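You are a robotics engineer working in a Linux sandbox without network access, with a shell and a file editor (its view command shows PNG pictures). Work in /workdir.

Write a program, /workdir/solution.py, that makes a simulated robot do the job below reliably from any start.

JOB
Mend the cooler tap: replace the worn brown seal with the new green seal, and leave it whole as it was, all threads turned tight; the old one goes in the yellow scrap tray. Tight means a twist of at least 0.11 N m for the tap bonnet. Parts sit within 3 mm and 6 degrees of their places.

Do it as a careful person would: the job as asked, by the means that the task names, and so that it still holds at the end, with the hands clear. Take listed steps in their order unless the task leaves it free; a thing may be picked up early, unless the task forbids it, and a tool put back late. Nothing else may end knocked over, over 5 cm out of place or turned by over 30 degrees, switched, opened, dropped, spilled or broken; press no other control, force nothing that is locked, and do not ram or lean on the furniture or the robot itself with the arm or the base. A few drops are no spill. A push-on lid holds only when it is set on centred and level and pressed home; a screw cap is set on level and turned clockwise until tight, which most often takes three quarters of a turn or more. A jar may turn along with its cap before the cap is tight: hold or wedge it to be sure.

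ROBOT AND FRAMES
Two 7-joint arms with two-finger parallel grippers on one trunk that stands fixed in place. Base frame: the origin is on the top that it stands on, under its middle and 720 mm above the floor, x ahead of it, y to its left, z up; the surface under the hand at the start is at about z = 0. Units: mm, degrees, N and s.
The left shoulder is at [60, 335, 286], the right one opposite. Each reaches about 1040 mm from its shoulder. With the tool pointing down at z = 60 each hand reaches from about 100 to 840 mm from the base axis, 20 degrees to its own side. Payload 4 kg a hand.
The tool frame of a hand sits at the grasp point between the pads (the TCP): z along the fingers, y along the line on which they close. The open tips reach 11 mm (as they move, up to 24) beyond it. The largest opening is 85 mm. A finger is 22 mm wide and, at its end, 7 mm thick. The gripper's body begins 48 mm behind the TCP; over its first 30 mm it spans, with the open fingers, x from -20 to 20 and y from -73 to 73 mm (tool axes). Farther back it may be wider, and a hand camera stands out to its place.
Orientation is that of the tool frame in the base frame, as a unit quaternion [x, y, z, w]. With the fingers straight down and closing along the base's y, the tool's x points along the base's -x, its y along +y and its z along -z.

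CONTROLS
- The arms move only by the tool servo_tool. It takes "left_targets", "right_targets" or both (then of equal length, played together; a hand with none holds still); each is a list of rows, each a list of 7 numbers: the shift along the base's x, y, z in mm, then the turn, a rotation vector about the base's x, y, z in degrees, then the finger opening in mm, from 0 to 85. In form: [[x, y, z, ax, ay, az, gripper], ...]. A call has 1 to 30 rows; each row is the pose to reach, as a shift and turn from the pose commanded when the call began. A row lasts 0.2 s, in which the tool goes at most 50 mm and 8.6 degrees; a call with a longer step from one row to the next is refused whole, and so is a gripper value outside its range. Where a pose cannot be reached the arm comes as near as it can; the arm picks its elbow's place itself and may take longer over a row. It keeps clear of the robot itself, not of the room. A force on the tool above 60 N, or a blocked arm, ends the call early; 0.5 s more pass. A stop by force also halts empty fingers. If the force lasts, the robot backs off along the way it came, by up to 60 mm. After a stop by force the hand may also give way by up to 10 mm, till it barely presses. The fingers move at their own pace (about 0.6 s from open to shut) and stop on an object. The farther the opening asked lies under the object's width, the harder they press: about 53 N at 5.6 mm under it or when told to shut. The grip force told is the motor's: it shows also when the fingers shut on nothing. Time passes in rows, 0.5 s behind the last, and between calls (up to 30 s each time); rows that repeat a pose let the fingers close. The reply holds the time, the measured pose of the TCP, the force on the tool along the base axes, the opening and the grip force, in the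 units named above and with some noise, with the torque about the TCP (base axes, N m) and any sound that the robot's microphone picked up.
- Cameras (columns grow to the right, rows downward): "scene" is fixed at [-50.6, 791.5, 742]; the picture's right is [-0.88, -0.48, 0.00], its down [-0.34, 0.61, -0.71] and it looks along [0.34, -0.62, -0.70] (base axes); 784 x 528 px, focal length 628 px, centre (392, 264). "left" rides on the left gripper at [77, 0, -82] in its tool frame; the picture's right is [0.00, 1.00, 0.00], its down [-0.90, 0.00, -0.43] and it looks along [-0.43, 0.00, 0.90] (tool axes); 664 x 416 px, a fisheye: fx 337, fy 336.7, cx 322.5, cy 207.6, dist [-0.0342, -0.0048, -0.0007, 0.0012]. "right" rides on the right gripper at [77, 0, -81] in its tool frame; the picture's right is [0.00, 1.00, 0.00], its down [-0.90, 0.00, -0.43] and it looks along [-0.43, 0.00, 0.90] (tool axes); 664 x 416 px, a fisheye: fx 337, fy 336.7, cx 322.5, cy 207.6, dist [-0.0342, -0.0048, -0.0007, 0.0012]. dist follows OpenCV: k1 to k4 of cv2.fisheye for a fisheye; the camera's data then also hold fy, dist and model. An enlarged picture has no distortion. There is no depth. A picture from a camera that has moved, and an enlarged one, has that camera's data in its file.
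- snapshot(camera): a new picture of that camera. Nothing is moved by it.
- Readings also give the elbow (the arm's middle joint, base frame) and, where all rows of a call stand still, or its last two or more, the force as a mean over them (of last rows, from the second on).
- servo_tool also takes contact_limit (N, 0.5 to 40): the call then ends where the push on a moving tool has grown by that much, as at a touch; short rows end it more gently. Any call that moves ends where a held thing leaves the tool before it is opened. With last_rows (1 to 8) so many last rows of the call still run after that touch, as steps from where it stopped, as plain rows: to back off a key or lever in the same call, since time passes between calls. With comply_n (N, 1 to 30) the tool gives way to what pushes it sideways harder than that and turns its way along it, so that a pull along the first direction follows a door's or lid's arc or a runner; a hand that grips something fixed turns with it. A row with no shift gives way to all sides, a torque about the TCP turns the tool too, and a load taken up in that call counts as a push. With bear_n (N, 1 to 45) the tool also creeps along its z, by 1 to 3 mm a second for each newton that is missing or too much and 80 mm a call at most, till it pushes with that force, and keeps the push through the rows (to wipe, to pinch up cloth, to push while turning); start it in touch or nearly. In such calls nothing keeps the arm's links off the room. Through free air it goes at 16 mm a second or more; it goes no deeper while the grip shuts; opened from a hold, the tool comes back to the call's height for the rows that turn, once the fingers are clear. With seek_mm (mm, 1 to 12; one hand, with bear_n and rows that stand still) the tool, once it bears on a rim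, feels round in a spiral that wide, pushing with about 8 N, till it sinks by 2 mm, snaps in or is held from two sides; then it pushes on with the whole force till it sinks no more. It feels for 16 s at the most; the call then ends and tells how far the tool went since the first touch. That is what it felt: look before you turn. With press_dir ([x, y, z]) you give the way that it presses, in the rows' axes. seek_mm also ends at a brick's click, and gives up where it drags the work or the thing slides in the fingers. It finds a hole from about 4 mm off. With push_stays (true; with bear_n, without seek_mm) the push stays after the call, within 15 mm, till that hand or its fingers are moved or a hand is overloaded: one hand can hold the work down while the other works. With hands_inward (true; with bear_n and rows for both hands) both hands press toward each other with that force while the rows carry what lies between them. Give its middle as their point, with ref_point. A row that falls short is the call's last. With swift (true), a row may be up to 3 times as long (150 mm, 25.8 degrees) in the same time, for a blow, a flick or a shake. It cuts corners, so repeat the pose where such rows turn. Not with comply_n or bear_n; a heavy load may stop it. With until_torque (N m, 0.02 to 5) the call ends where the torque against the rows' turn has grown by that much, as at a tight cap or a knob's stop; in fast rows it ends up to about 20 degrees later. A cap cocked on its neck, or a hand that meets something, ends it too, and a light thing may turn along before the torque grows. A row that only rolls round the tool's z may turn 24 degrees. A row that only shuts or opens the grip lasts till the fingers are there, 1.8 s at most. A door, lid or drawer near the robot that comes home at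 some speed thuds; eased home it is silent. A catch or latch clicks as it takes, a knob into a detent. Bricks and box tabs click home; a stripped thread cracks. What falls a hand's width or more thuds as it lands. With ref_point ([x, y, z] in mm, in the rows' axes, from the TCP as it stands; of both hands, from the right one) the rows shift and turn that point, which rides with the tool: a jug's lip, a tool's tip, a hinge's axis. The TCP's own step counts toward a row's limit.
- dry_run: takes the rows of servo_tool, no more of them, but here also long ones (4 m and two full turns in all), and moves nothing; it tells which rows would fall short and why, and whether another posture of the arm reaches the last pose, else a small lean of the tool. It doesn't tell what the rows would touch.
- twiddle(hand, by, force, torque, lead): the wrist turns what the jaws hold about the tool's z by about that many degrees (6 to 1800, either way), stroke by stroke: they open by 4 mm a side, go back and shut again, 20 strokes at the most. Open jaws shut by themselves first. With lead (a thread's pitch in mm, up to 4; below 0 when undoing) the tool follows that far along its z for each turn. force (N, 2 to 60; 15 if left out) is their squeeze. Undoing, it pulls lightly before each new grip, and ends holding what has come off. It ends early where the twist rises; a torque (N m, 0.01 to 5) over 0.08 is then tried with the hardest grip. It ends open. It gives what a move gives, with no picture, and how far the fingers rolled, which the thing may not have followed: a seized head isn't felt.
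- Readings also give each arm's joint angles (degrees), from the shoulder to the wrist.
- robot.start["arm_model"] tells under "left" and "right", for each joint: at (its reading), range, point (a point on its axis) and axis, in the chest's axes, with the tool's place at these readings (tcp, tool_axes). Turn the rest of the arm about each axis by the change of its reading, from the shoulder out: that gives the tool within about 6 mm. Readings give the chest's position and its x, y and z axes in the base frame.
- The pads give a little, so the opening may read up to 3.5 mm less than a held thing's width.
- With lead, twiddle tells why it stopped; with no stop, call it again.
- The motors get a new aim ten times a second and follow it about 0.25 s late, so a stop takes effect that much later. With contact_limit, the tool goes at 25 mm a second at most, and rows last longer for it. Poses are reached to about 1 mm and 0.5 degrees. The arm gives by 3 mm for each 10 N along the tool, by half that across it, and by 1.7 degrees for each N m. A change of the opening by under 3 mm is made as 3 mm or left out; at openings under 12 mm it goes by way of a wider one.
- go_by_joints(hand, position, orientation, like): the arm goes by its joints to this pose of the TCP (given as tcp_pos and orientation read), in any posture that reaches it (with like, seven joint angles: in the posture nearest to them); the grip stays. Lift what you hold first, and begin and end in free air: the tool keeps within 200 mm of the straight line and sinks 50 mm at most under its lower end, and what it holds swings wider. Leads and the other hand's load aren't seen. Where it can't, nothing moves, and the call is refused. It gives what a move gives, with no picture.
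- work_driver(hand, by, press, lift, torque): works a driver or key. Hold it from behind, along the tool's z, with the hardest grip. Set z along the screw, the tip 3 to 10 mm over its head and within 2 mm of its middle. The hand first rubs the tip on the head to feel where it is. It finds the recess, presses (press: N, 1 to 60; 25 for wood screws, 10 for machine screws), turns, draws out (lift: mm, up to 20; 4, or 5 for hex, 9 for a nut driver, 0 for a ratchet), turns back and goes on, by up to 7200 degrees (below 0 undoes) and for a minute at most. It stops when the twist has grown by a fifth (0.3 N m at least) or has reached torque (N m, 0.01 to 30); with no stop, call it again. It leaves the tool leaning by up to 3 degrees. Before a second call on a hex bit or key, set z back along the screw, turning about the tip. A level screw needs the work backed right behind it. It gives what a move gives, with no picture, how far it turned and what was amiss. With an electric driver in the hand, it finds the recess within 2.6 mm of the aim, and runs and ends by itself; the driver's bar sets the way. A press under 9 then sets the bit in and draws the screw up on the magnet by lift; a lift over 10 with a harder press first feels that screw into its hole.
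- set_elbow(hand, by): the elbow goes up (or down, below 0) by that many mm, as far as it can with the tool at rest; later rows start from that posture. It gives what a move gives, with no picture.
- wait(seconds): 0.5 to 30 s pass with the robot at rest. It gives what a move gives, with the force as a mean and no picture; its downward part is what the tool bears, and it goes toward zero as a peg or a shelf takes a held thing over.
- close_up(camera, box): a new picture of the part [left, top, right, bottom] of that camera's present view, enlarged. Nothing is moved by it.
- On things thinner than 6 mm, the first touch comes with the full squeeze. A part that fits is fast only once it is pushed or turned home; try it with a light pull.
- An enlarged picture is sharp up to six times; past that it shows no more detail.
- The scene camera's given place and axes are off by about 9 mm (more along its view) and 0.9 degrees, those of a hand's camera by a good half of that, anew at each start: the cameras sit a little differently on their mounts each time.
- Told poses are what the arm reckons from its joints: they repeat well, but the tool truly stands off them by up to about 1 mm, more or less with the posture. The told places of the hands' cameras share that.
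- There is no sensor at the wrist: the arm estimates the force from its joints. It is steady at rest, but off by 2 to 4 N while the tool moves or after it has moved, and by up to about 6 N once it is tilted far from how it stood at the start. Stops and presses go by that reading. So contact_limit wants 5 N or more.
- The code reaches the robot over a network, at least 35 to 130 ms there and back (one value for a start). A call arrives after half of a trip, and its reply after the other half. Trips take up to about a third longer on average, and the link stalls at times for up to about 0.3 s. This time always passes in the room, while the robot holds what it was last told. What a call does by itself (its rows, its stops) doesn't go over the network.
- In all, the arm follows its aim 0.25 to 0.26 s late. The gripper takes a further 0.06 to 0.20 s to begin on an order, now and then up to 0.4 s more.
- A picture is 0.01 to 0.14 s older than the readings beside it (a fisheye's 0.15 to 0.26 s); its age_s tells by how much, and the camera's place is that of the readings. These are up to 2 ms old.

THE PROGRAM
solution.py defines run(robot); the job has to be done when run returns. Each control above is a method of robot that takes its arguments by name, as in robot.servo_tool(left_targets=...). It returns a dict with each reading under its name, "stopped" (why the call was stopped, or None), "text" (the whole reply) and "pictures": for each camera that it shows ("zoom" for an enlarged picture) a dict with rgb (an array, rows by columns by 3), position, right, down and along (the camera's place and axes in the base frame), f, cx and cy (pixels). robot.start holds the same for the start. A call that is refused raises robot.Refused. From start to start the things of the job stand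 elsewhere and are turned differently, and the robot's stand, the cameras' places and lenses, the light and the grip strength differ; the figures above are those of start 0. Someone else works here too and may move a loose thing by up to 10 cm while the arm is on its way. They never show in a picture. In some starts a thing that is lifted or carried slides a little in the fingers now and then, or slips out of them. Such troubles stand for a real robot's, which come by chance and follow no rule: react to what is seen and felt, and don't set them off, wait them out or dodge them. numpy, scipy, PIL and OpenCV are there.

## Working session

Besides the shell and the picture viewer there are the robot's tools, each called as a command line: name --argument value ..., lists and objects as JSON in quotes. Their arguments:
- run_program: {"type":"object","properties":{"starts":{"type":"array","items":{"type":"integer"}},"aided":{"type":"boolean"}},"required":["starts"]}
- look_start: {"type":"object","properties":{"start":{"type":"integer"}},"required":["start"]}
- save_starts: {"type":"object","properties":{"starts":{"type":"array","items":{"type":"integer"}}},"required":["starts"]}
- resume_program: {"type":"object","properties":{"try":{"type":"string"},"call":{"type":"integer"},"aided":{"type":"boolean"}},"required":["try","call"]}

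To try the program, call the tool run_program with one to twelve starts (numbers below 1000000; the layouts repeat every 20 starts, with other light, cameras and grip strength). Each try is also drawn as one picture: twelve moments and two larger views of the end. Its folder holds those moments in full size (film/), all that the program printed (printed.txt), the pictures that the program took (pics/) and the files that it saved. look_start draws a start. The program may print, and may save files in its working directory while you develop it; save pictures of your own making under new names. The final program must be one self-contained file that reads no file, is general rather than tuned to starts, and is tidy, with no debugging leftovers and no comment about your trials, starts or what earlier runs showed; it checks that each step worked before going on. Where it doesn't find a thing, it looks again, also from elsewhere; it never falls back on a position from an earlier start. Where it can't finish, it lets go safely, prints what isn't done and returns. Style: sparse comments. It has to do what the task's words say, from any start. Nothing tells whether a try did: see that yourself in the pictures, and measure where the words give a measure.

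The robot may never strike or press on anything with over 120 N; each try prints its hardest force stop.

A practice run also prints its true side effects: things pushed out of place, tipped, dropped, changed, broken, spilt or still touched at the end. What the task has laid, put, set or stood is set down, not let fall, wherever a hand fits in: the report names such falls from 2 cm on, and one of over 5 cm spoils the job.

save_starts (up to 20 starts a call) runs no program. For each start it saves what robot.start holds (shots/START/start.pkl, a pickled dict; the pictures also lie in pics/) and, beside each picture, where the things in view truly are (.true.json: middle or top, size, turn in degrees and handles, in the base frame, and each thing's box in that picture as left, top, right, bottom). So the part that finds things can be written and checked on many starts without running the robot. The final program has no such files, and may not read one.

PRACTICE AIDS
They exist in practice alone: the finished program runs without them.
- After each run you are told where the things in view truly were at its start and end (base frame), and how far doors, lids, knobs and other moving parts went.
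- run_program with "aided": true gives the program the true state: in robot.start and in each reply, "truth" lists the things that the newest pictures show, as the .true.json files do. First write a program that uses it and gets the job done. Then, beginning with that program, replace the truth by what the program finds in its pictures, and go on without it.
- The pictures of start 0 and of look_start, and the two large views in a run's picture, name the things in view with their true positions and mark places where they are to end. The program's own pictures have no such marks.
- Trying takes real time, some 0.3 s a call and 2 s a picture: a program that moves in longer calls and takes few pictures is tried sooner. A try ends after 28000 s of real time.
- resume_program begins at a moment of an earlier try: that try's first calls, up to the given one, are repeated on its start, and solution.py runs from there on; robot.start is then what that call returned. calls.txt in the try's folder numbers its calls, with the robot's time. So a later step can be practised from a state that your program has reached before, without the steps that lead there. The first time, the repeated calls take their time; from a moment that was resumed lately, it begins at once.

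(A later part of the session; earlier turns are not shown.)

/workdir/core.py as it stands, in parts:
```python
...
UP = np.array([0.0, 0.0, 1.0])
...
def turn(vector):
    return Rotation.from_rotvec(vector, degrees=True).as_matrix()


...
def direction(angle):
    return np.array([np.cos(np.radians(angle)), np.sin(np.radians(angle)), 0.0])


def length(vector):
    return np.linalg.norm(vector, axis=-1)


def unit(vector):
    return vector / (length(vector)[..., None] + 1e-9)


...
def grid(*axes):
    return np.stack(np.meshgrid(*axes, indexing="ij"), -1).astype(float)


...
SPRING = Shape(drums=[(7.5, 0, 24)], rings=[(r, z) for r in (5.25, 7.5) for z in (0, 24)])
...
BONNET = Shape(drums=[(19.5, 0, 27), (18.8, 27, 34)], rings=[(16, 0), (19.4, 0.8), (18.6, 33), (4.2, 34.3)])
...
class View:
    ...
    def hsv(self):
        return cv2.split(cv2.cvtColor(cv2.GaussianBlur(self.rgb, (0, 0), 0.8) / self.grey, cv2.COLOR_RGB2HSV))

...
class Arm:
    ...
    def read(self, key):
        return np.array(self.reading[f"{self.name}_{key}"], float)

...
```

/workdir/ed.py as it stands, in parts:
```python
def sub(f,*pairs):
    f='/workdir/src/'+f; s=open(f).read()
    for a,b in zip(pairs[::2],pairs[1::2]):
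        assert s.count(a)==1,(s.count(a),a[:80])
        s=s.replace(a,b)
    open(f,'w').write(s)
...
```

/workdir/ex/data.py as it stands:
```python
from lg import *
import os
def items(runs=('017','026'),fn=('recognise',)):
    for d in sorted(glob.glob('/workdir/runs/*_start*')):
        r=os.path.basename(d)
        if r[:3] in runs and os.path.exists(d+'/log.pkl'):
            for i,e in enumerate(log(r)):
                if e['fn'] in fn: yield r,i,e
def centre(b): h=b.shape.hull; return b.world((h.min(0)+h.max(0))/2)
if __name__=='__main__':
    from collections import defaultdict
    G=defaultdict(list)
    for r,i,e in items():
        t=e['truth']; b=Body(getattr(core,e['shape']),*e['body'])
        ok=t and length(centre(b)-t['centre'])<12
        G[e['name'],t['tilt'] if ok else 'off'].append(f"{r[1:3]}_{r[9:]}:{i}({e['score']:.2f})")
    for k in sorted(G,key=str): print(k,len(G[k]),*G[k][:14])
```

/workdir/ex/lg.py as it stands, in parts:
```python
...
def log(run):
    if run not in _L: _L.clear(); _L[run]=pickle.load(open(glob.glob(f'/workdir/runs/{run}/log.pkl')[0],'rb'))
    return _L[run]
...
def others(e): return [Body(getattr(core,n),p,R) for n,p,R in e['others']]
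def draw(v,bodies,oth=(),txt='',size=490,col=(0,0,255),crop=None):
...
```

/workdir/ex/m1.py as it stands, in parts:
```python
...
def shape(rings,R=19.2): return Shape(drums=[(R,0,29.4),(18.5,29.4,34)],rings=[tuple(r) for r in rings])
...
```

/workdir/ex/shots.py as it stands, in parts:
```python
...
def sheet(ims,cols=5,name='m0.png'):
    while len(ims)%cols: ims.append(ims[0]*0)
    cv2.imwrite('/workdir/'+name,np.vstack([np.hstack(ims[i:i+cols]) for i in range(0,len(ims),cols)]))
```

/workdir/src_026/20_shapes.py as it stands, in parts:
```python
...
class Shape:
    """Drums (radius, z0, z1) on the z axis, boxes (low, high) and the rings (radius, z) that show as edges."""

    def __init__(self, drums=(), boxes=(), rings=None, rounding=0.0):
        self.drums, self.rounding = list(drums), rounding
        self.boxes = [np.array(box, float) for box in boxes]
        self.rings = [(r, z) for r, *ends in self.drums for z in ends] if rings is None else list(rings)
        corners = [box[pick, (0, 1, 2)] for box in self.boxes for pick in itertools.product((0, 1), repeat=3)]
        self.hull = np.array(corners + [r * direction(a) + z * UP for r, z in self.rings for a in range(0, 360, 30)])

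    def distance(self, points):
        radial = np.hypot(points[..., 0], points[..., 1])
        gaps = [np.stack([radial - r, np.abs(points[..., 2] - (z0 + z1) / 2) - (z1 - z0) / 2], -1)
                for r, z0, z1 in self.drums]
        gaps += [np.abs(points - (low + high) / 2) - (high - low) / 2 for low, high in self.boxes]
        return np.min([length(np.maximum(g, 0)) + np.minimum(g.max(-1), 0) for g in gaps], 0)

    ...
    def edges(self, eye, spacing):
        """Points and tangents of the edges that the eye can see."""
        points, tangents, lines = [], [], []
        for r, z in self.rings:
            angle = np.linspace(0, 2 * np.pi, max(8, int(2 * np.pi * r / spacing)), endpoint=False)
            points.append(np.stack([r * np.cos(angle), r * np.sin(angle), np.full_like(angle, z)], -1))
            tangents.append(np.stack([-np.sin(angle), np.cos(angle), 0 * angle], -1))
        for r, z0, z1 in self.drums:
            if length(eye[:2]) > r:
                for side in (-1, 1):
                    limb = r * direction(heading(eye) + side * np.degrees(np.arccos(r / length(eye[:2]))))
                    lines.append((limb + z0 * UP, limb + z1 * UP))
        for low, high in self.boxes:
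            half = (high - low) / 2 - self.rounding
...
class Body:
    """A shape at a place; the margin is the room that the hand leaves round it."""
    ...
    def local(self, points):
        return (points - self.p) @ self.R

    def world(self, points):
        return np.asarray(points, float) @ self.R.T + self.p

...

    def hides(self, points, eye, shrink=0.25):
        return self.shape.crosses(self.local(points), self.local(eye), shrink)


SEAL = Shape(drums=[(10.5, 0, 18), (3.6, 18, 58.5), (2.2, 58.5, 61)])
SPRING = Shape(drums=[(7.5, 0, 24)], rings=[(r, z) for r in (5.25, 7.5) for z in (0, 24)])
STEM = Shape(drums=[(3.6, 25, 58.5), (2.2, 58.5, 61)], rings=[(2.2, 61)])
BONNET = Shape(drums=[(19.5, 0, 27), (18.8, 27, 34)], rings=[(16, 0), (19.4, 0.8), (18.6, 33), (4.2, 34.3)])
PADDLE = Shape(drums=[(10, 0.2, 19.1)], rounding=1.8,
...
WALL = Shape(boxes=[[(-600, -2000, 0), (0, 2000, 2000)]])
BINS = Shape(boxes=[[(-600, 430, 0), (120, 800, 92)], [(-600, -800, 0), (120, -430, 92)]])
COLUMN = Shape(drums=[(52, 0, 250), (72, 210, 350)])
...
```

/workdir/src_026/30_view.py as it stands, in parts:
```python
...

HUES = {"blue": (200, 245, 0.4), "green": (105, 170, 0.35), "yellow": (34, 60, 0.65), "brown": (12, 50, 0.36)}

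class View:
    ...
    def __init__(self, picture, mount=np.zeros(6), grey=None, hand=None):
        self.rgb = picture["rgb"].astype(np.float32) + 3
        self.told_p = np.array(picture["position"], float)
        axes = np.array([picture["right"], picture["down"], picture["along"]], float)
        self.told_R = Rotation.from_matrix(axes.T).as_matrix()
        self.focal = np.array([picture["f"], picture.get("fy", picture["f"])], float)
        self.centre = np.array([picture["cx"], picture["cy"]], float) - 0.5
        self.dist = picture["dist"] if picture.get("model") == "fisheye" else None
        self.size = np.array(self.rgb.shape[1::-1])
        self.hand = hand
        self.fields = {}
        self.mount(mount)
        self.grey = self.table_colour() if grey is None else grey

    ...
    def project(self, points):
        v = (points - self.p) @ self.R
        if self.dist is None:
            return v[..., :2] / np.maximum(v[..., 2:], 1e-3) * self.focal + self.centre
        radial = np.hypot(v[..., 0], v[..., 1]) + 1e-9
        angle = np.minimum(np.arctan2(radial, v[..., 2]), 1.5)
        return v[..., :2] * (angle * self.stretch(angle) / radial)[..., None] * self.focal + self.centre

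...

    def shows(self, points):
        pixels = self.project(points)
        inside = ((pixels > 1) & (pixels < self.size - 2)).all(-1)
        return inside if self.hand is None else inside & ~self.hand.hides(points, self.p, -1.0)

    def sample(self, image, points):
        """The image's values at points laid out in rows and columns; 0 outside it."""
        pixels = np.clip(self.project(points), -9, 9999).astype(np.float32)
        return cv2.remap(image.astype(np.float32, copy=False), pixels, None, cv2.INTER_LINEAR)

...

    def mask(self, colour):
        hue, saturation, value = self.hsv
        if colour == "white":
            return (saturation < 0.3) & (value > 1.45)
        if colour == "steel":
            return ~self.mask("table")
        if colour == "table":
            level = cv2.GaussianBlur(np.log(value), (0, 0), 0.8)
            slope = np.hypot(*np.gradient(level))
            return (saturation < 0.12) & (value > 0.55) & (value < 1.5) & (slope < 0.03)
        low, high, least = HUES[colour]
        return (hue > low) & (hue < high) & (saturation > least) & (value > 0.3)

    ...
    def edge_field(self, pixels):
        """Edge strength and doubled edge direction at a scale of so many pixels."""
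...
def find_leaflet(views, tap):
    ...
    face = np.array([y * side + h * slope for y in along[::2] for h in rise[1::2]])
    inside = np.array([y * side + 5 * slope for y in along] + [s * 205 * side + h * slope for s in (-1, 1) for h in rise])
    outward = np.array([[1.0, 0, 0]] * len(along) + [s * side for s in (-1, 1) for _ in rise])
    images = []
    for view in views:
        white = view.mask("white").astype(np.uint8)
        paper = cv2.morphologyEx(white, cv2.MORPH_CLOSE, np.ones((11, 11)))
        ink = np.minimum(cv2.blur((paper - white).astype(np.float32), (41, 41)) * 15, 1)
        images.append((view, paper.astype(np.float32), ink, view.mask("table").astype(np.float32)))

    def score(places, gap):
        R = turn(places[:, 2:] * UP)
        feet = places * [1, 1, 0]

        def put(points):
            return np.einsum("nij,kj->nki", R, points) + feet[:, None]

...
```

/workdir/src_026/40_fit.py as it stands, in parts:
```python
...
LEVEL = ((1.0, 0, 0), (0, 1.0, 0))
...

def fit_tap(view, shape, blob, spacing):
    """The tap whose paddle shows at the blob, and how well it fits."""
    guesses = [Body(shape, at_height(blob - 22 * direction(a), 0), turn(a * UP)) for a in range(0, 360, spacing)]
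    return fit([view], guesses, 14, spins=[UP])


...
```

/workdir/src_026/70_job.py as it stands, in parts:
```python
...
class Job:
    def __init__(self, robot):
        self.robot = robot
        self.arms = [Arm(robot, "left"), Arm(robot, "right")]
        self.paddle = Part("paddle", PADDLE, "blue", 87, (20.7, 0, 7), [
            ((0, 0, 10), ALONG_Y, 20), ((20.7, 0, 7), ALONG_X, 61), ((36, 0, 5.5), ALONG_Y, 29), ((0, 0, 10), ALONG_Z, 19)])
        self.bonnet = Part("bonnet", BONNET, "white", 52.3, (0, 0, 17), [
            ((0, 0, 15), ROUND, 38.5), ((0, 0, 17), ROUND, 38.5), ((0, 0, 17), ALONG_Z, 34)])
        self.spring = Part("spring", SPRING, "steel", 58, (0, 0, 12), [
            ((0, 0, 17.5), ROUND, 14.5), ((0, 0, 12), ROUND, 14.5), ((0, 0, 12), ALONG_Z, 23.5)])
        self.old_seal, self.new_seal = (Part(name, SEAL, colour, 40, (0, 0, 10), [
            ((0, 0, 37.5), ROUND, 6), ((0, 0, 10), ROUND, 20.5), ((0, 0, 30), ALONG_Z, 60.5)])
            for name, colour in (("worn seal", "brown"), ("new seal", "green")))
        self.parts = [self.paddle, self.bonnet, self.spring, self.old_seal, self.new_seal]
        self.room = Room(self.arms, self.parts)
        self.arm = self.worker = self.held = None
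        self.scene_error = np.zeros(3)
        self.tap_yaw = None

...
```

View /workdir/m0.png

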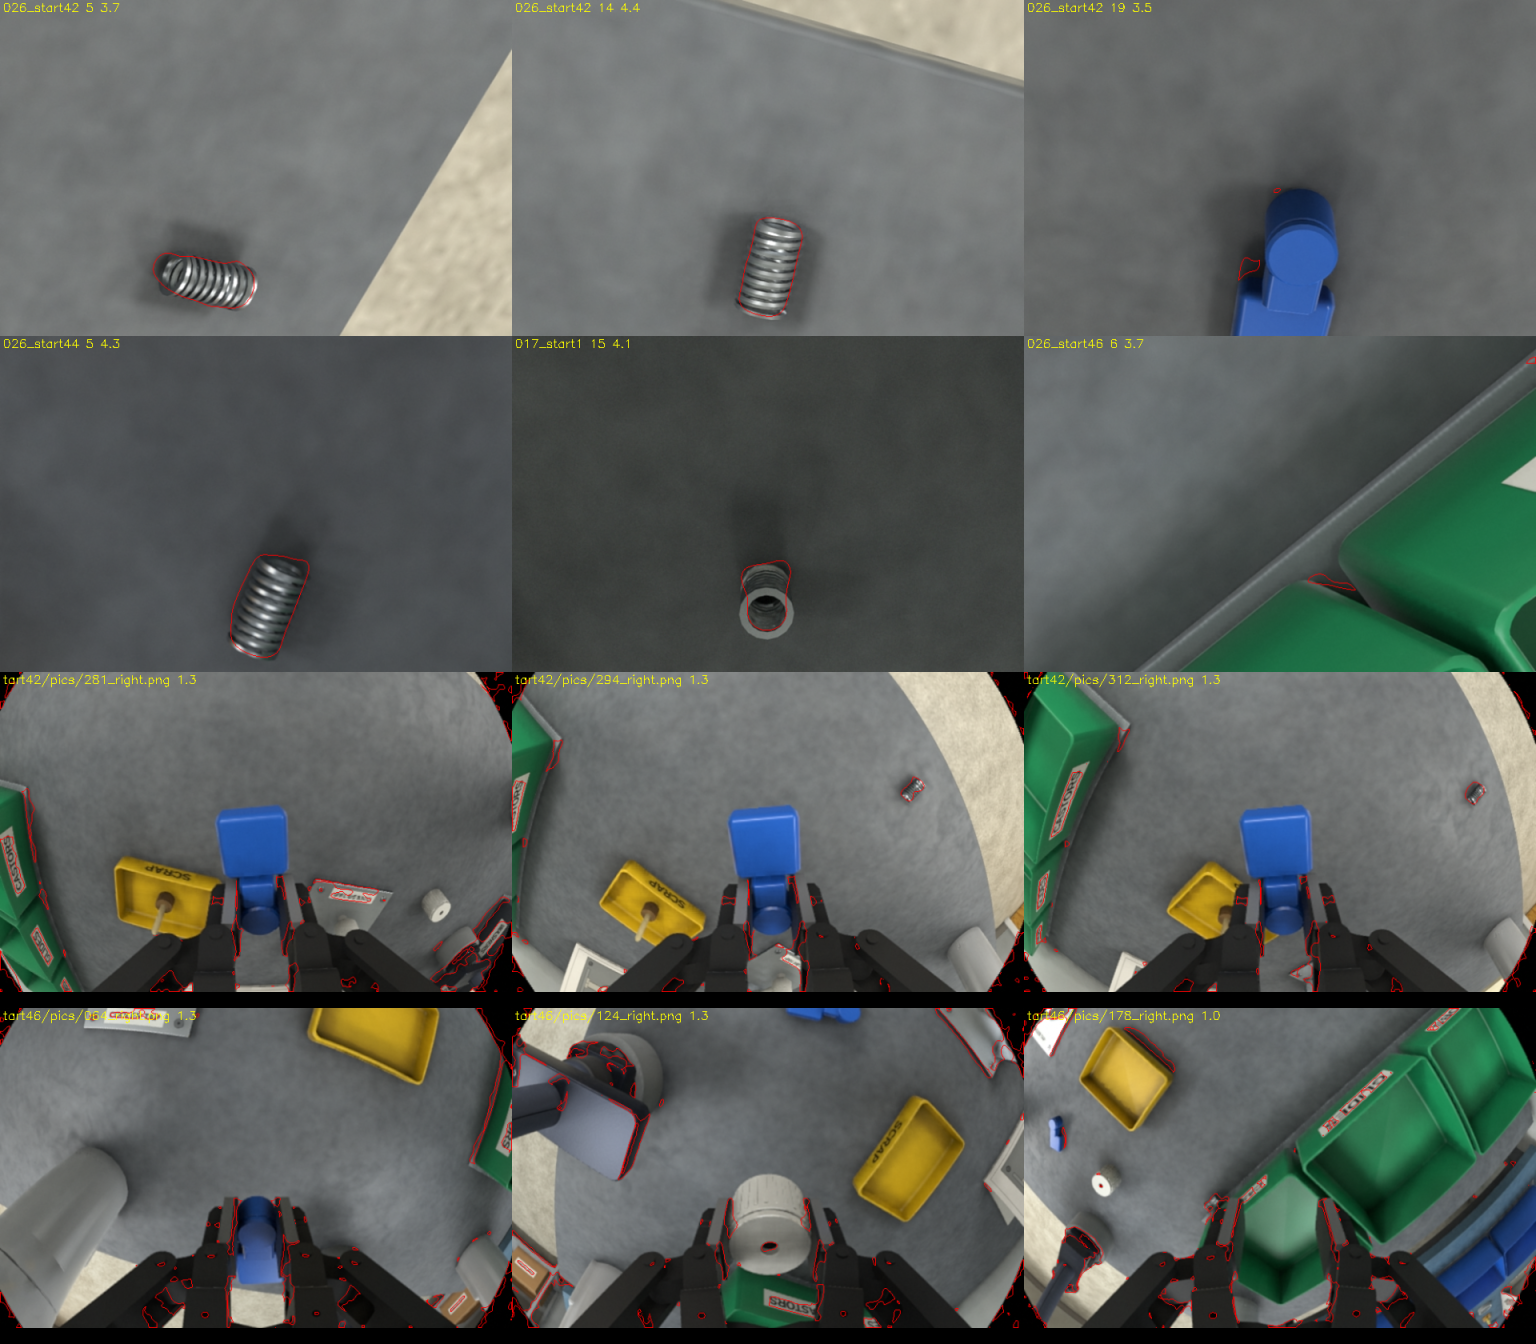

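```bash
cd /workdir && cat ed.py && cat > /tmp/e1.py <<'E'
from ed import *
# shapes
sub('20_shapes.py','''        corners = [box[pick, (0, 1, 2)] for box in self.boxes for pick in itertools.product((0, 1), repeat=3)]
        self.hull = np.array(corners + [r * direction(a) + z * UP for r, z in self.rings for a in range(0, 360, 30)])
''','''        self.hull, self.core = self.corners(self.drums, 0), self.corners(self.drums[:1], 2.5)

    def corners(self, drums, inset):
        """Points on the rims of the drums and at the corners of the boxes, so far inside them."""
        points = [(r - inset) * direction(a) + z * UP for r, z0, z1 in drums for z in (z0 + inset, z1 - inset)
                  for a in range(0, 360, 30)]
        return np.array(points + [p for low, high in self.boxes for p in itertools.product(*zip(low + inset, high - inset))])
''',
'''SPRING = Shape(drums=[(7.5, 0, 24)], rings=[(r, z) for r in (5.25, 7.5) for z in (0, 24)])''',
'''SPRING = Shape(drums=[(7.5, 0, 24)], rings=[(5.25, 0), (5.25, 24)] + [(7.5, z) for z in range(0, 25, 3)])''',
'''BONNET = Shape(drums=[(19.5, 0, 27), (18.8, 27, 34)], rings=[(16, 0), (19.4, 0.8), (18.6, 33), (4.2, 34.3)])''',
'''BONNET = Shape(drums=[(19.5, 0, 29.4), (18.5, 29.4, 34)], rings=[(15.5, 0), (19.4, 0), (19.4, 31), (18.6, 34), (4.2, 34.3)])''',
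'''BINS = Shape(boxes=[[(-600, 430, 0), (120, 800, 92)], [(-600, -800, 0), (120, -430, 92)]])''',
'''BINS = Shape(boxes=[[(-600, 440, 0), (120, 800, 90)], [(-600, -800, 0), (120, -440, 90)]])''',
'''    def hides(self, points, eye, shrink=0.25):''','''    def turned(self, vector):
        """The body turned about its core."""
        pivot, R = self.world(self.shape.core.mean(0)), turn(vector)
        return Body(self.shape, pivot + R @ (self.p - pivot), R @ self.R)

    def hides(self, points, eye, shrink=0.25):''')
sub('30_view.py','''HUES = {"blue": (200, 245, 0.4), "green": (105, 170, 0.35), "yellow": (34, 60, 0.65), "brown": (12, 50, 0.36)}''',
'''HUES = {"blue": (200, 245, 0.4, 1), "green": (105, 170, 0.35, 1), "yellow": (34, 60, 0.65, 1), "brown": (18, 38, 0.33, 0.64)}''',
'''        self.fields = {}
''','''        self.fields, self.masks = {}, {}
''',
'''    def shows(self, points):
        pixels = self.project(points)
        inside = ((pixels > 1) & (pixels < self.size - 2)).all(-1)
        return inside if self.hand is None else inside & ~self.hand.hides(points, self.p, -1.0)
''','''    def shows(self, points, others=()):
        """Which points are in the picture and hidden neither by the hand nor by the other bodies."""
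        pixels = self.project(points)
        seen = ((pixels > 1) & (pixels < self.size - 2)).all(-1)
        for other in others:
            seen &= ~other.hides(points, self.p)
        return seen if self.hand is None else seen & ~self.hand.hides(points, self.p, -1.0)
''',
'''    def mask(self, colour):
        hue, saturation, value = self.hsv
''','''    def mask(self, colour):
        if colour not in self.masks:
            self.masks[colour] = self.pixels_of(colour).astype(np.float32)
        return self.masks[colour]

    def pixels_of(self, colour):
        hue, saturation, value = self.hsv
''',
'''            return ~self.mask("table")
''','''            scale = self.focal[0] * max(-self.R[2, 2], 0.3) / self.p[2]
            level = cv2.GaussianBlur(np.log(self.rgb.mean(2) + 8), (0, 0), max(0.25 * scale, 0.6))
            striped = (np.hypot(*np.gradient(level)) * scale > 0.05).astype(np.float32)
            return (cv2.GaussianBlur(striped, (0, 0), 2.5 * scale) > 0.55) & (cv2.GaussianBlur(saturation, (0, 0), scale) < 0.2)
''',
'''        low, high, least = HUES[colour]
        return (hue > low) & (hue < high) & (saturation > least) & (value > 0.3)''',
'''        low, high, least, most = HUES[colour]
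        return (hue > low) & (hue < high) & (saturation > least) & (saturation <= most) & (value > 0.3)''',
'''images.append((view, paper.astype(np.float32), ink, view.mask("table").astype(np.float32)))''','''images.append((view, paper.astype(np.float32), ink, view.mask("table")))''')
s=open('src/40_fit.py').read()
a,b=s.index('LEVEL ='),s.index('def fit_tap')
s=s[:a]+'''LEVEL, FREE = np.eye(3)[:2], np.eye(3)


def colour_share(views, points, shifts, colour, others):
    """How much of the points shows the colour, for each of the shifts."""
    total, count = np.zeros(len(shifts)), 1e-6
    for view in views:
        seen = points[view.shows(points, others)]
        if len(seen) and len(shifts):
            total += view.sample(view.mask(colour), seen + shifts[:, None]).sum(1)
            count += len(seen)
    return total / count


def edge_share(views, body, shifts, step, others):
    """How well the pictures' edges follow the body's, for each of the shifts."""
    total, count = np.zeros(len(shifts)), 0.0
    for view in views:
        points, tangents = body.shape.edges(body.local(view.p), max(1.0, 1.2 * step))
        points, tangents = body.world(points), tangents @ body.R.T
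        seen = view.shows(points, others)
        count += max(seen.sum(), 0.6 * len(seen))
        if seen.any():
            points, tangents = points[seen], tangents[seen]
            run = unit(view.project(points + 0.1 * tangents) - view.project(points))
            normal = np.stack([run[:, 1] ** 2 - run[:, 0] ** 2, -2 * run[:, 0] * run[:, 1]], -1)
            field = view.edge_field(max(step, 0.5) * view.focal[0] / length(body.p - view.p))
            total += (view.sample(field, points + shifts[:, None]) * normal).sum((1, 2))
    return total / count


def fit(views, guesses, reach, slides=LEVEL, spins=(), others=(), colour=None):
    """The pose near one of the guesses whose outline, and colour if given, suit the pictures best, and how well."""
    def best_shift(body, step, cells):
        shifts = grid(*[np.arange(-cells, cells + 1) * step] * len(slides)).reshape(-1, len(slides)) @ np.array(slides)
        weights = 1.0
        if colour is not None:
            core = body.world(body.shape.core)
            shifts = shifts[colour_share(views, core[::5], shifts, colour, ()) > 0.3]
            weights = np.minimum(colour_share(views, core, shifts, colour, others) / 0.55, 1)
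        if not len(shifts):
            return 0.0, body
        scores = weights * edge_share(views, body, shifts, step, others)
        return scores.max(), Body(body.shape, body.p + shifts[np.argmax(scores)], body.R)

    def refine(body):
        for step in (0.67 * wide, 1.0, 0.5, 0.25, 0.12):
            score, body = best_shift(body, step, 2)
            for axis in spins:
                turned = [body.turned(axis * k * step * 1.6) for k in (-2, -1, 0, 1, 2)]
                score, body = max((best_shift(one, step, 2) for one in turned), key=lambda item: item[0])
        return score, body

    wide = max(1.5, reach / 10)
    coarse = sorted((best_shift(guess, wide, int(np.ceil(reach / wide))) for guess in guesses), key=lambda item: -item[0])
    score, body = max((refine(body) for _, body in coarse[:4]), key=lambda item: item[0])
    return body, score


'''+s[b:]
open('src/40_fit.py','w').write(s)
E
PYTHONPATH=. python3 /tmp/e1.py && python3 build.py && cd ex && cat > k3.py <<'E'
from data import *
from collections import defaultdict
COL={'blue tap paddle':'blue','tap bonnet':'white','tap spring':'steel','worn brown seal':'brown','new green seal':'green'}
G=defaultdict(list)
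for r,i,e in items():
    if len(sys.argv)>1 and not any(a in e['name'] for a in sys.argv[1:]): continue
    t=e['truth']; S=getattr(core,e['shape']); old=Body(S,*e['body'])
    ok=t and length(centre(old)-t['centre'])<12
    key=e['name'],t['tilt'] if ok else 'off'
    if len(G[key])>=(25 if ok else 40): continue
    v=view(e); t0=time.time()
    b,s=fit([v],[Body(S,p,R) for p,R in e['guess']],e['args'][0],spins=[UP],others=others(e),colour=COL[e['name']])
    sh=colour_share([v],b.world(S.core),np.zeros((1,3)),COL[e['name']],others(e))[0]
    G[key].append((s,e['score'],sh,*(centre(b)-t['centre'])[:2],*(centre(old)-t['centre'])[:2],abs(b.R[2,2]-np.cos(np.radians(t['tilt']))),time.time()-t0,f'{r}:{i}'))
for k in sorted(G,key=str):
    A=np.array([g[:-1] for g in G[k]]); f=lambda x:' '.join(f'{y:.2f}' for y in x)
    print(k,len(A),'score',f(np.percentile(A[:,0],[0,50,100])),'old',f(np.percentile(A[:,1],[0,50,100])),'share',f(np.percentile(A[:,2],[0,50,100])),'rms',f([np.sqrt((A[:,3:5]**2).mean()),np.sqrt((A[:,5:7]**2).mean())]),'max',f([np.abs(A[:,3:5]).max(),A[:,7].max()]),'t',f([A[:,8].mean()]),G[k][np.argmax(A[:,0]) if k[1]=='off' else np.argmin(A[:,0])][-1],flush=True)
E
(python3 k3.py spring bonnet > /tmp/a.txt & python3 k3.py seal paddle > /tmp/b.txt; wait); cat /tmp/a.txt /tmp/b.txt
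```

```text
def sub(f,*pairs):
    f='/workdir/src/'+f; s=open(f).read()
    for a,b in zip(pairs[::2],pairs[1::2]):
        assert s.count(a)==1,(s.count(a),a[:80])
        s=s.replace(a,b)
    open(f,'w').write(s)
def func(f,name,new):
    """replace a def (method or function) by name"""
    import re
    f='/workdir/src/'+f; s=open(f).read()
    m=list(re.finditer(r'^( *)def '+name+r'\(',s,re.M)); assert len(m)==1,(name,len(m)); m=m[0]
    e=re.compile(r'\n+(?= {0,%d}[^ \n])'%len(m.group(1))).search(s,m.end())
    end=e.start() if e else len(s.rstrip('\n'))
    if new: s=s[:m.start()]+new.strip('\n')+s[end:]
    else: s=s[:m.start()]+s[e.end():]
    open(f,'w').write(s)
('tap bonnet', 'off') 40 score 0.00 0.03 0.43 old 0.00 0.14 0.41 share 0.00 0.50 1.00 rms 238.71 238.54 max 543.70 2.00 t 0.63 026_start49:21
('tap bonnet', 0) 25 score 0.49 0.60 0.63 old 0.44 0.52 0.59 share 0.46 0.69 0.91 rms 0.65 0.65 max 1.50 0.00 t 0.66 017_start15:15
('tap bonnet', 180) 18 score 0.56 0.65 0.71 old 0.45 0.50 0.56 share 0.54 0.65 0.79 rms 1.07 1.03 max 1.86 0.00 t 0.74 026_start49:70
('tap bonnet', 90) 25 score 0.15 0.50 0.56 old 0.31 0.43 0.46 share 0.32 0.64 1.00 rms 1.71 1.46 max 4.67 0.00 t 0.84 026_start48:23
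('tap spring', 'off') 25 score 0.00 0.02 0.45 old 0.00 0.15 0.55 share 0.00 0.41 1.00 rms 143.99 142.82 max 296.81 1.00 t 0.47 026_start49:33
('tap spring', 0) 25 score 0.34 0.45 0.50 old 0.50 0.58 0.64 share 0.86 1.00 1.00 rms 0.80 0.67 max 1.88 0.00 t 0.52 017_start16:13
('tap spring', 90) 5 score 0.21 0.28 0.34 old 0.20 0.28 0.35 share 0.81 1.00 1.00 rms 1.47 1.87 max 3.22 0.00 t 0.71 026_start42:14
('blue tap paddle', 'off') 25 score 0.06 0.31 0.39 old 0.17 0.33 0.39 share 0.32 1.00 1.00 rms 18.37 18.64 max 41.98 1.92 t 1.53 026_start45:40
('blue tap paddle', 0) 25 score 0.65 0.67 0.69 old 0.65 0.67 0.69 share 0.98 1.00 1.00 rms 0.77 0.76 max 1.78 0.00 t 1.44 017_start12:18
('blue tap paddle', 169) 5 score 0.63 0.64 0.67 old 0.63 0.64 0.67 share 1.00 1.00 1.00 rms 1.11 1.12 max 2.00 0.00 t 1.73 017_start15:23
('blue tap paddle', 90) 10 score 0.54 0.67 0.74 old 0.53 0.67 0.74 share 0.90 0.99 1.00 rms 1.18 1.19 max 3.54 0.00 t 1.40 017_start15:26
('new green seal', 'off') 40 score 0.00 0.20 0.41 old 0.10 0.21 0.41 share 0.00 1.00 1.00 rms 284.75 284.03 max 601.15 1.19 t 0.76 026_start43:17
('new green seal', 0) 25 score 0.53 0.58 0.73 old 0.53 0.58 0.73 share 0.72 0.83 1.00 rms 0.76 0.76 max 1.52 0.00 t 0.71 017_start14:10
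('new green seal', 90) 25 score 0.36 0.51 0.59 old 0.36 0.51 0.59 share 0.81 0.92 1.00 rms 0.68 0.68 max 1.74 0.19 t 0.69 026_start47:31
('worn brown seal', 'off') 3 score 0.00 0.01 0.54 old 0.26 0.27 0.54 share 0.00 0.12 0.69 rms 95.04 96.77 max 220.36 1.19 t 0.33 026_start49:26
('worn brown seal', 0) 25 score 0.52 0.58 0.60 old 0.52 0.58 0.60 share 0.67 0.82 0.87 rms 0.68 0.68 max 1.63 0.00 t 0.75 026_start41:8
```

```bash
cd /workdir/ex && cat > k4.py <<'E'
from data import *
ims=[]
for r,i in [('026_start42',5),('026_start42',13),('026_start42',14),('026_start42',16),('026_start44',5),('017_start16',13),('017_start1',15),('017_start11',12)]:
    e=log(r)[i]; v=view(e)
    b,s=fit([v],[Body(SPRING,p,R) for p,R in e['guess']],e['args'][0],spins=[UP],others=others(e),colour='steel')
    ims.append(draw(v,[b],txt=f'{r}:{i} {s:.2f}',crop=(centre(b),20),size=400))
sheet(ims,4,'../m0.png')
for r,i in [('017_start15',15),('026_start48',23),('026_start49',70),('026_start48',3),('017_start1',18),('026_start49',21)]:
    e=log(r)[i]; v=view(e); b=Body(BONNET,*e['body']); P=b.world(BONNET.core)[None]
    print(r,i,np.round(np.sort(v.sample(v.hsv[2],P)[0])[::2],2).tolist(),v.sample(v.hsv[1],P).max())
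E
python3 k4.py | sed 's/\([0-9]\.[0-9][0-9]\)[0-9]*/\1/g'
```

```text
017_start15 15 [0.69, 0.74, 0.80, 0.86, 1.0, 1.37, 1.42, 1.44, 1.47, 1.5, 1.51, 1.54] 0.11
026_start48 23 [0.62, 0.68, 0.85, 0.97, 1.02, 1.17, 1.21, 1.26, 1.29, 1.37, 1.5, 1.77] 0.11
026_start49 70 [0.54, 0.63, 0.83, 0.88, 0.94, 1.0, 1.33, 1.97, 1.97, 1.98, 2.00, 2.01] 0.15
026_start48 3 [0.93, 1.25, 1.37, 1.44, 1.55, 1.64, 1.67, 1.75, 1.79, 1.84, 1.87, 1.92] 0.13
017_start1 18 [1.03, 1.09, 1.40, 1.57, 1.78, 2.04, 2.05, 2.06, 2.08, 2.10, 2.13, 2.15] 0.11
026_start49 21 [1.46, 1.48, 1.49, 1.5, 1.52, 1.53, 1.54, 1.55, 1.57, 1.60, 2.38, 2.39] 0.01
```

View /workdir/m0.png

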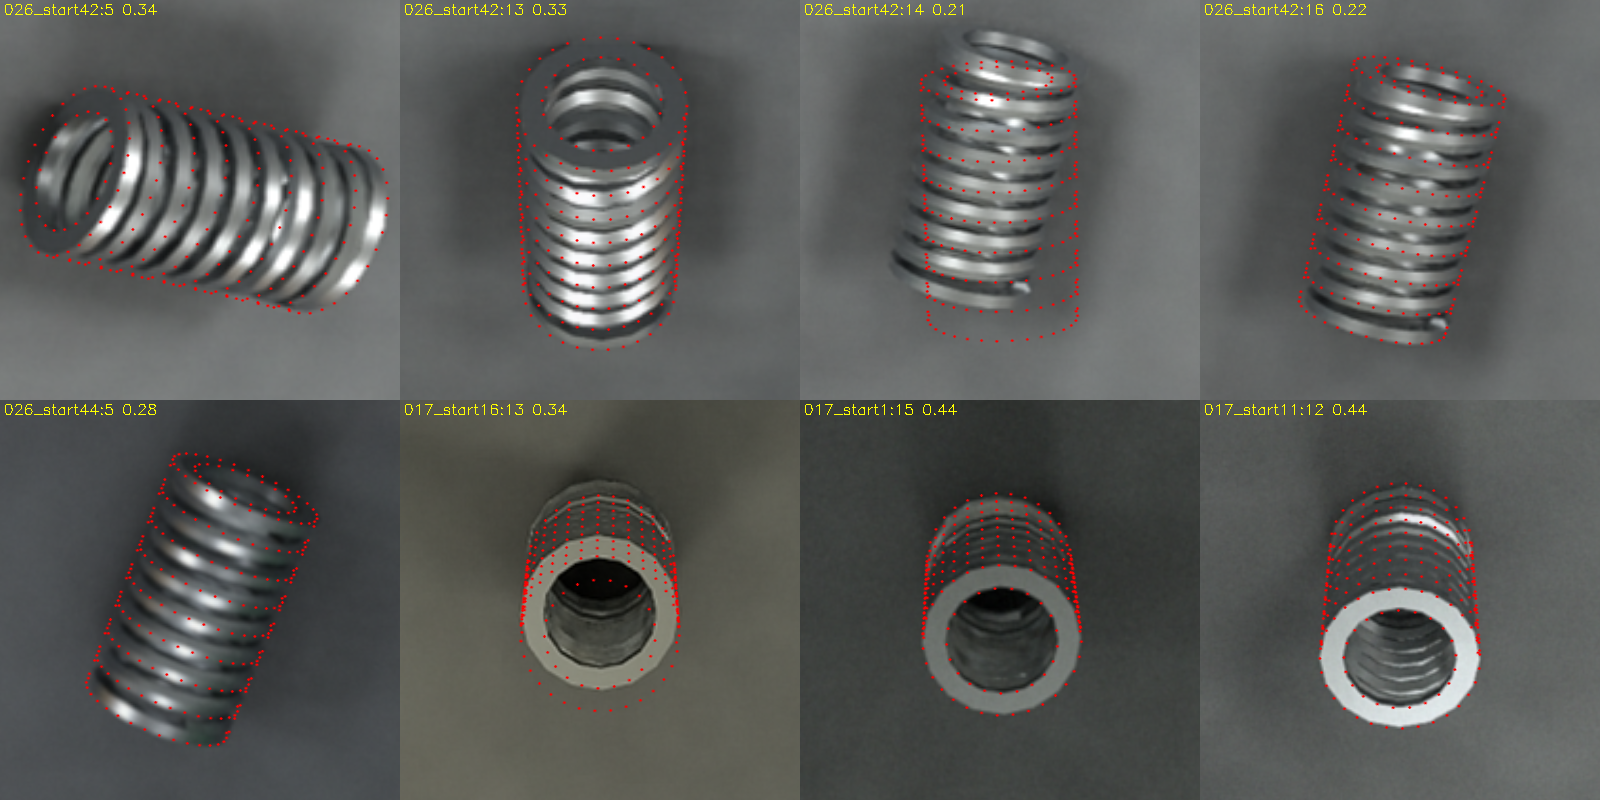

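```bash
cd /workdir && cat > /tmp/e1.py <<'E'
from ed import *
sub('20_shapes.py','''    """Drums (radius, z0, z1) on the z axis, boxes (low, high) and the rings (radius, z) that show as edges."""

    def __init__(self, drums=(), boxes=(), rings=None, rounding=0.0):
        self.drums, self.rounding = list(drums), rounding
''','''    """Drums (radius, z0, z1) on the z axis, boxes (low, high) and the rings (radius, z) that show as edges.

    Ribs are rings that show only where they face the eye.
    """

    def __init__(self, drums=(), boxes=(), rings=None, ribs=(), rounding=0.0):
        self.drums, self.ribs, self.rounding = list(drums), list(ribs), rounding
''','''        for r, z in self.rings:
            angle = np.linspace(0, 2 * np.pi, max(8, int(2 * np.pi * r / spacing)), endpoint=False)
''','''        for r, z in self.rings + self.ribs:
            angle = np.linspace(0, 2 * np.pi, max(8, int(2 * np.pi * r / spacing)), endpoint=False)
            if (r, z) in self.ribs:
                angle = angle[np.cos(angle) * eye[0] + np.sin(angle) * eye[1] > 0.6 * length(eye)]
''','''rings=[(5.25, 0), (5.25, 24)] + [(7.5, z) for z in range(0, 25, 3)])''','''rings=[(r, z) for r in (5.25, 7.5) for z in (0, 24)],
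               ribs=[(7.3, z) for z in range(3, 24, 3)])''')
sub('30_view.py','''            return (saturation < 0.3) & (value > 1.45)
''','''            return (saturation < 0.3) & (value > 1.45)
        if colour == "cream":
            return (saturation < 0.3) & (value > 1.25)
''')
sub('40_fit.py','colour, ()) > 0.3]','colour, ()) > 0.15]','others) / 0.55, 1)','others) / 0.5, 1)')
sub('70_job.py','BONNET, "white"','BONNET, "cream"')
E
PYTHONPATH=. python3 /tmp/e1.py && python3 build.py && cd ex && sed -i "s/'white'/'cream'/" k3.py && (python3 k3.py spring > /tmp/a.txt & python3 k3.py bonnet > /tmp/b.txt; wait); cat /tmp/a.txt /tmp/b.txt; python3 k4.py >/dev/null
```

```text
('tap spring', 'off') 25 score 0.00 0.06 0.55 old 0.00 0.15 0.55 share 0.00 0.37 1.00 rms 145.23 142.82 max 303.30 1.00 t 0.45 026_start49:32
('tap spring', 0) 25 score 0.50 0.58 0.64 old 0.50 0.58 0.64 share 1.00 1.00 1.00 rms 0.67 0.67 max 1.45 0.00 t 0.61 017_start2:11
('tap spring', 90) 5 score 0.27 0.34 0.37 old 0.20 0.28 0.35 share 0.84 1.00 1.00 rms 0.98 1.87 max 2.16 0.00 t 0.62 026_start42:16
('tap bonnet', 'off') 40 score 0.00 0.06 0.43 old 0.00 0.14 0.41 share 0.00 0.94 1.00 rms 237.94 238.54 max 543.70 2.00 t 0.76 026_start49:21
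('tap bonnet', 0) 25 score 0.56 0.60 0.63 old 0.44 0.52 0.59 share 0.54 0.83 1.00 rms 0.65 0.65 max 1.50 0.00 t 0.94 017_start2:15
('tap bonnet', 180) 18 score 0.61 0.65 0.71 old 0.45 0.50 0.56 share 0.50 0.78 0.83 rms 1.07 1.03 max 1.61 0.00 t 0.79 026_start49:70
('tap bonnet', 90) 25 score 0.31 0.50 0.56 old 0.31 0.43 0.46 share 0.33 0.75 1.00 rms 0.60 1.46 max 2.02 0.00 t 0.83 026_start48:32
```

View /workdir/m0.png

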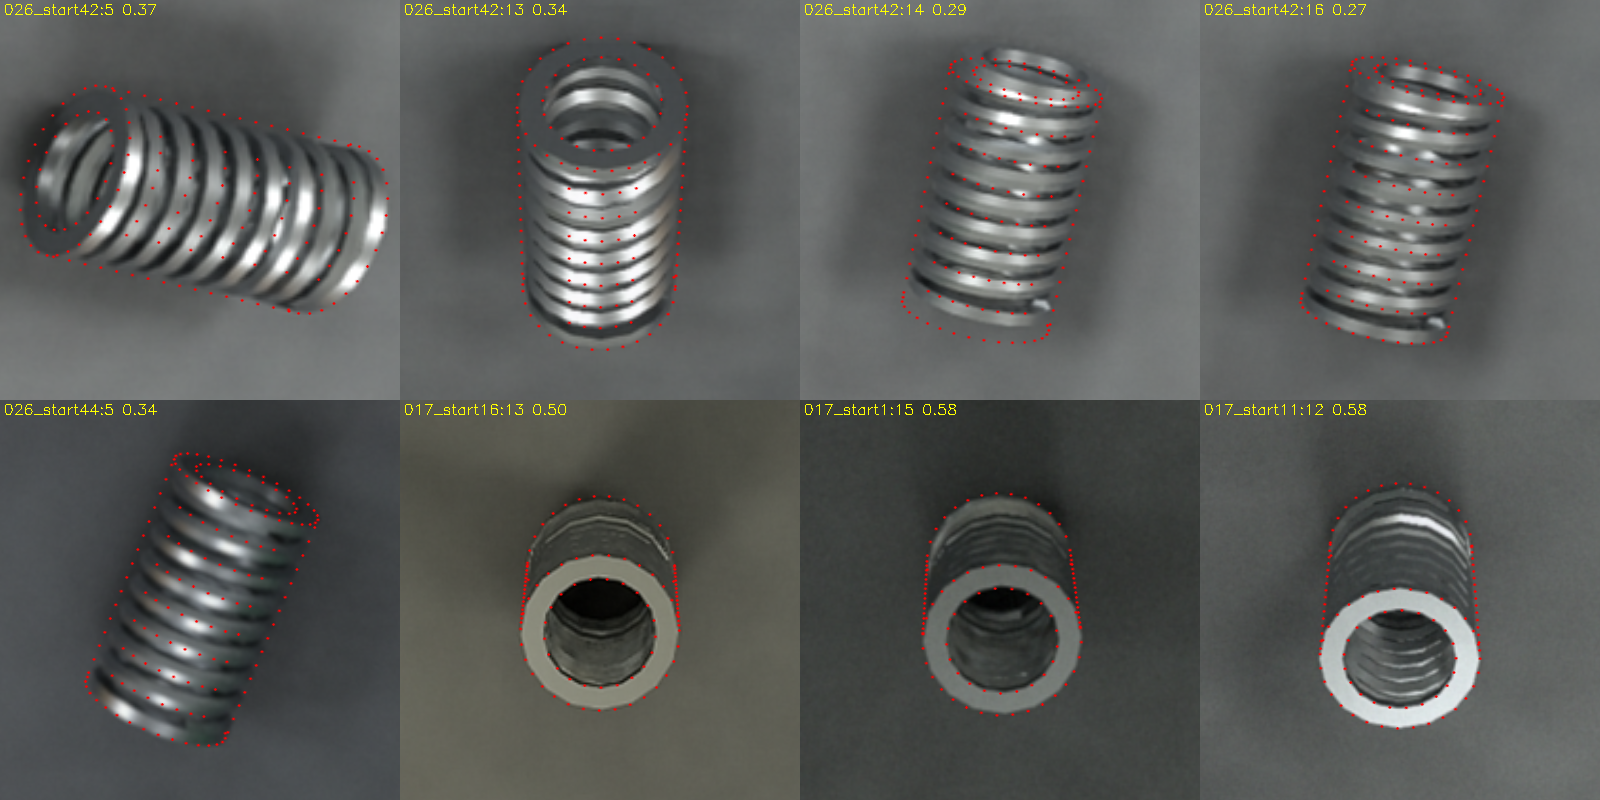

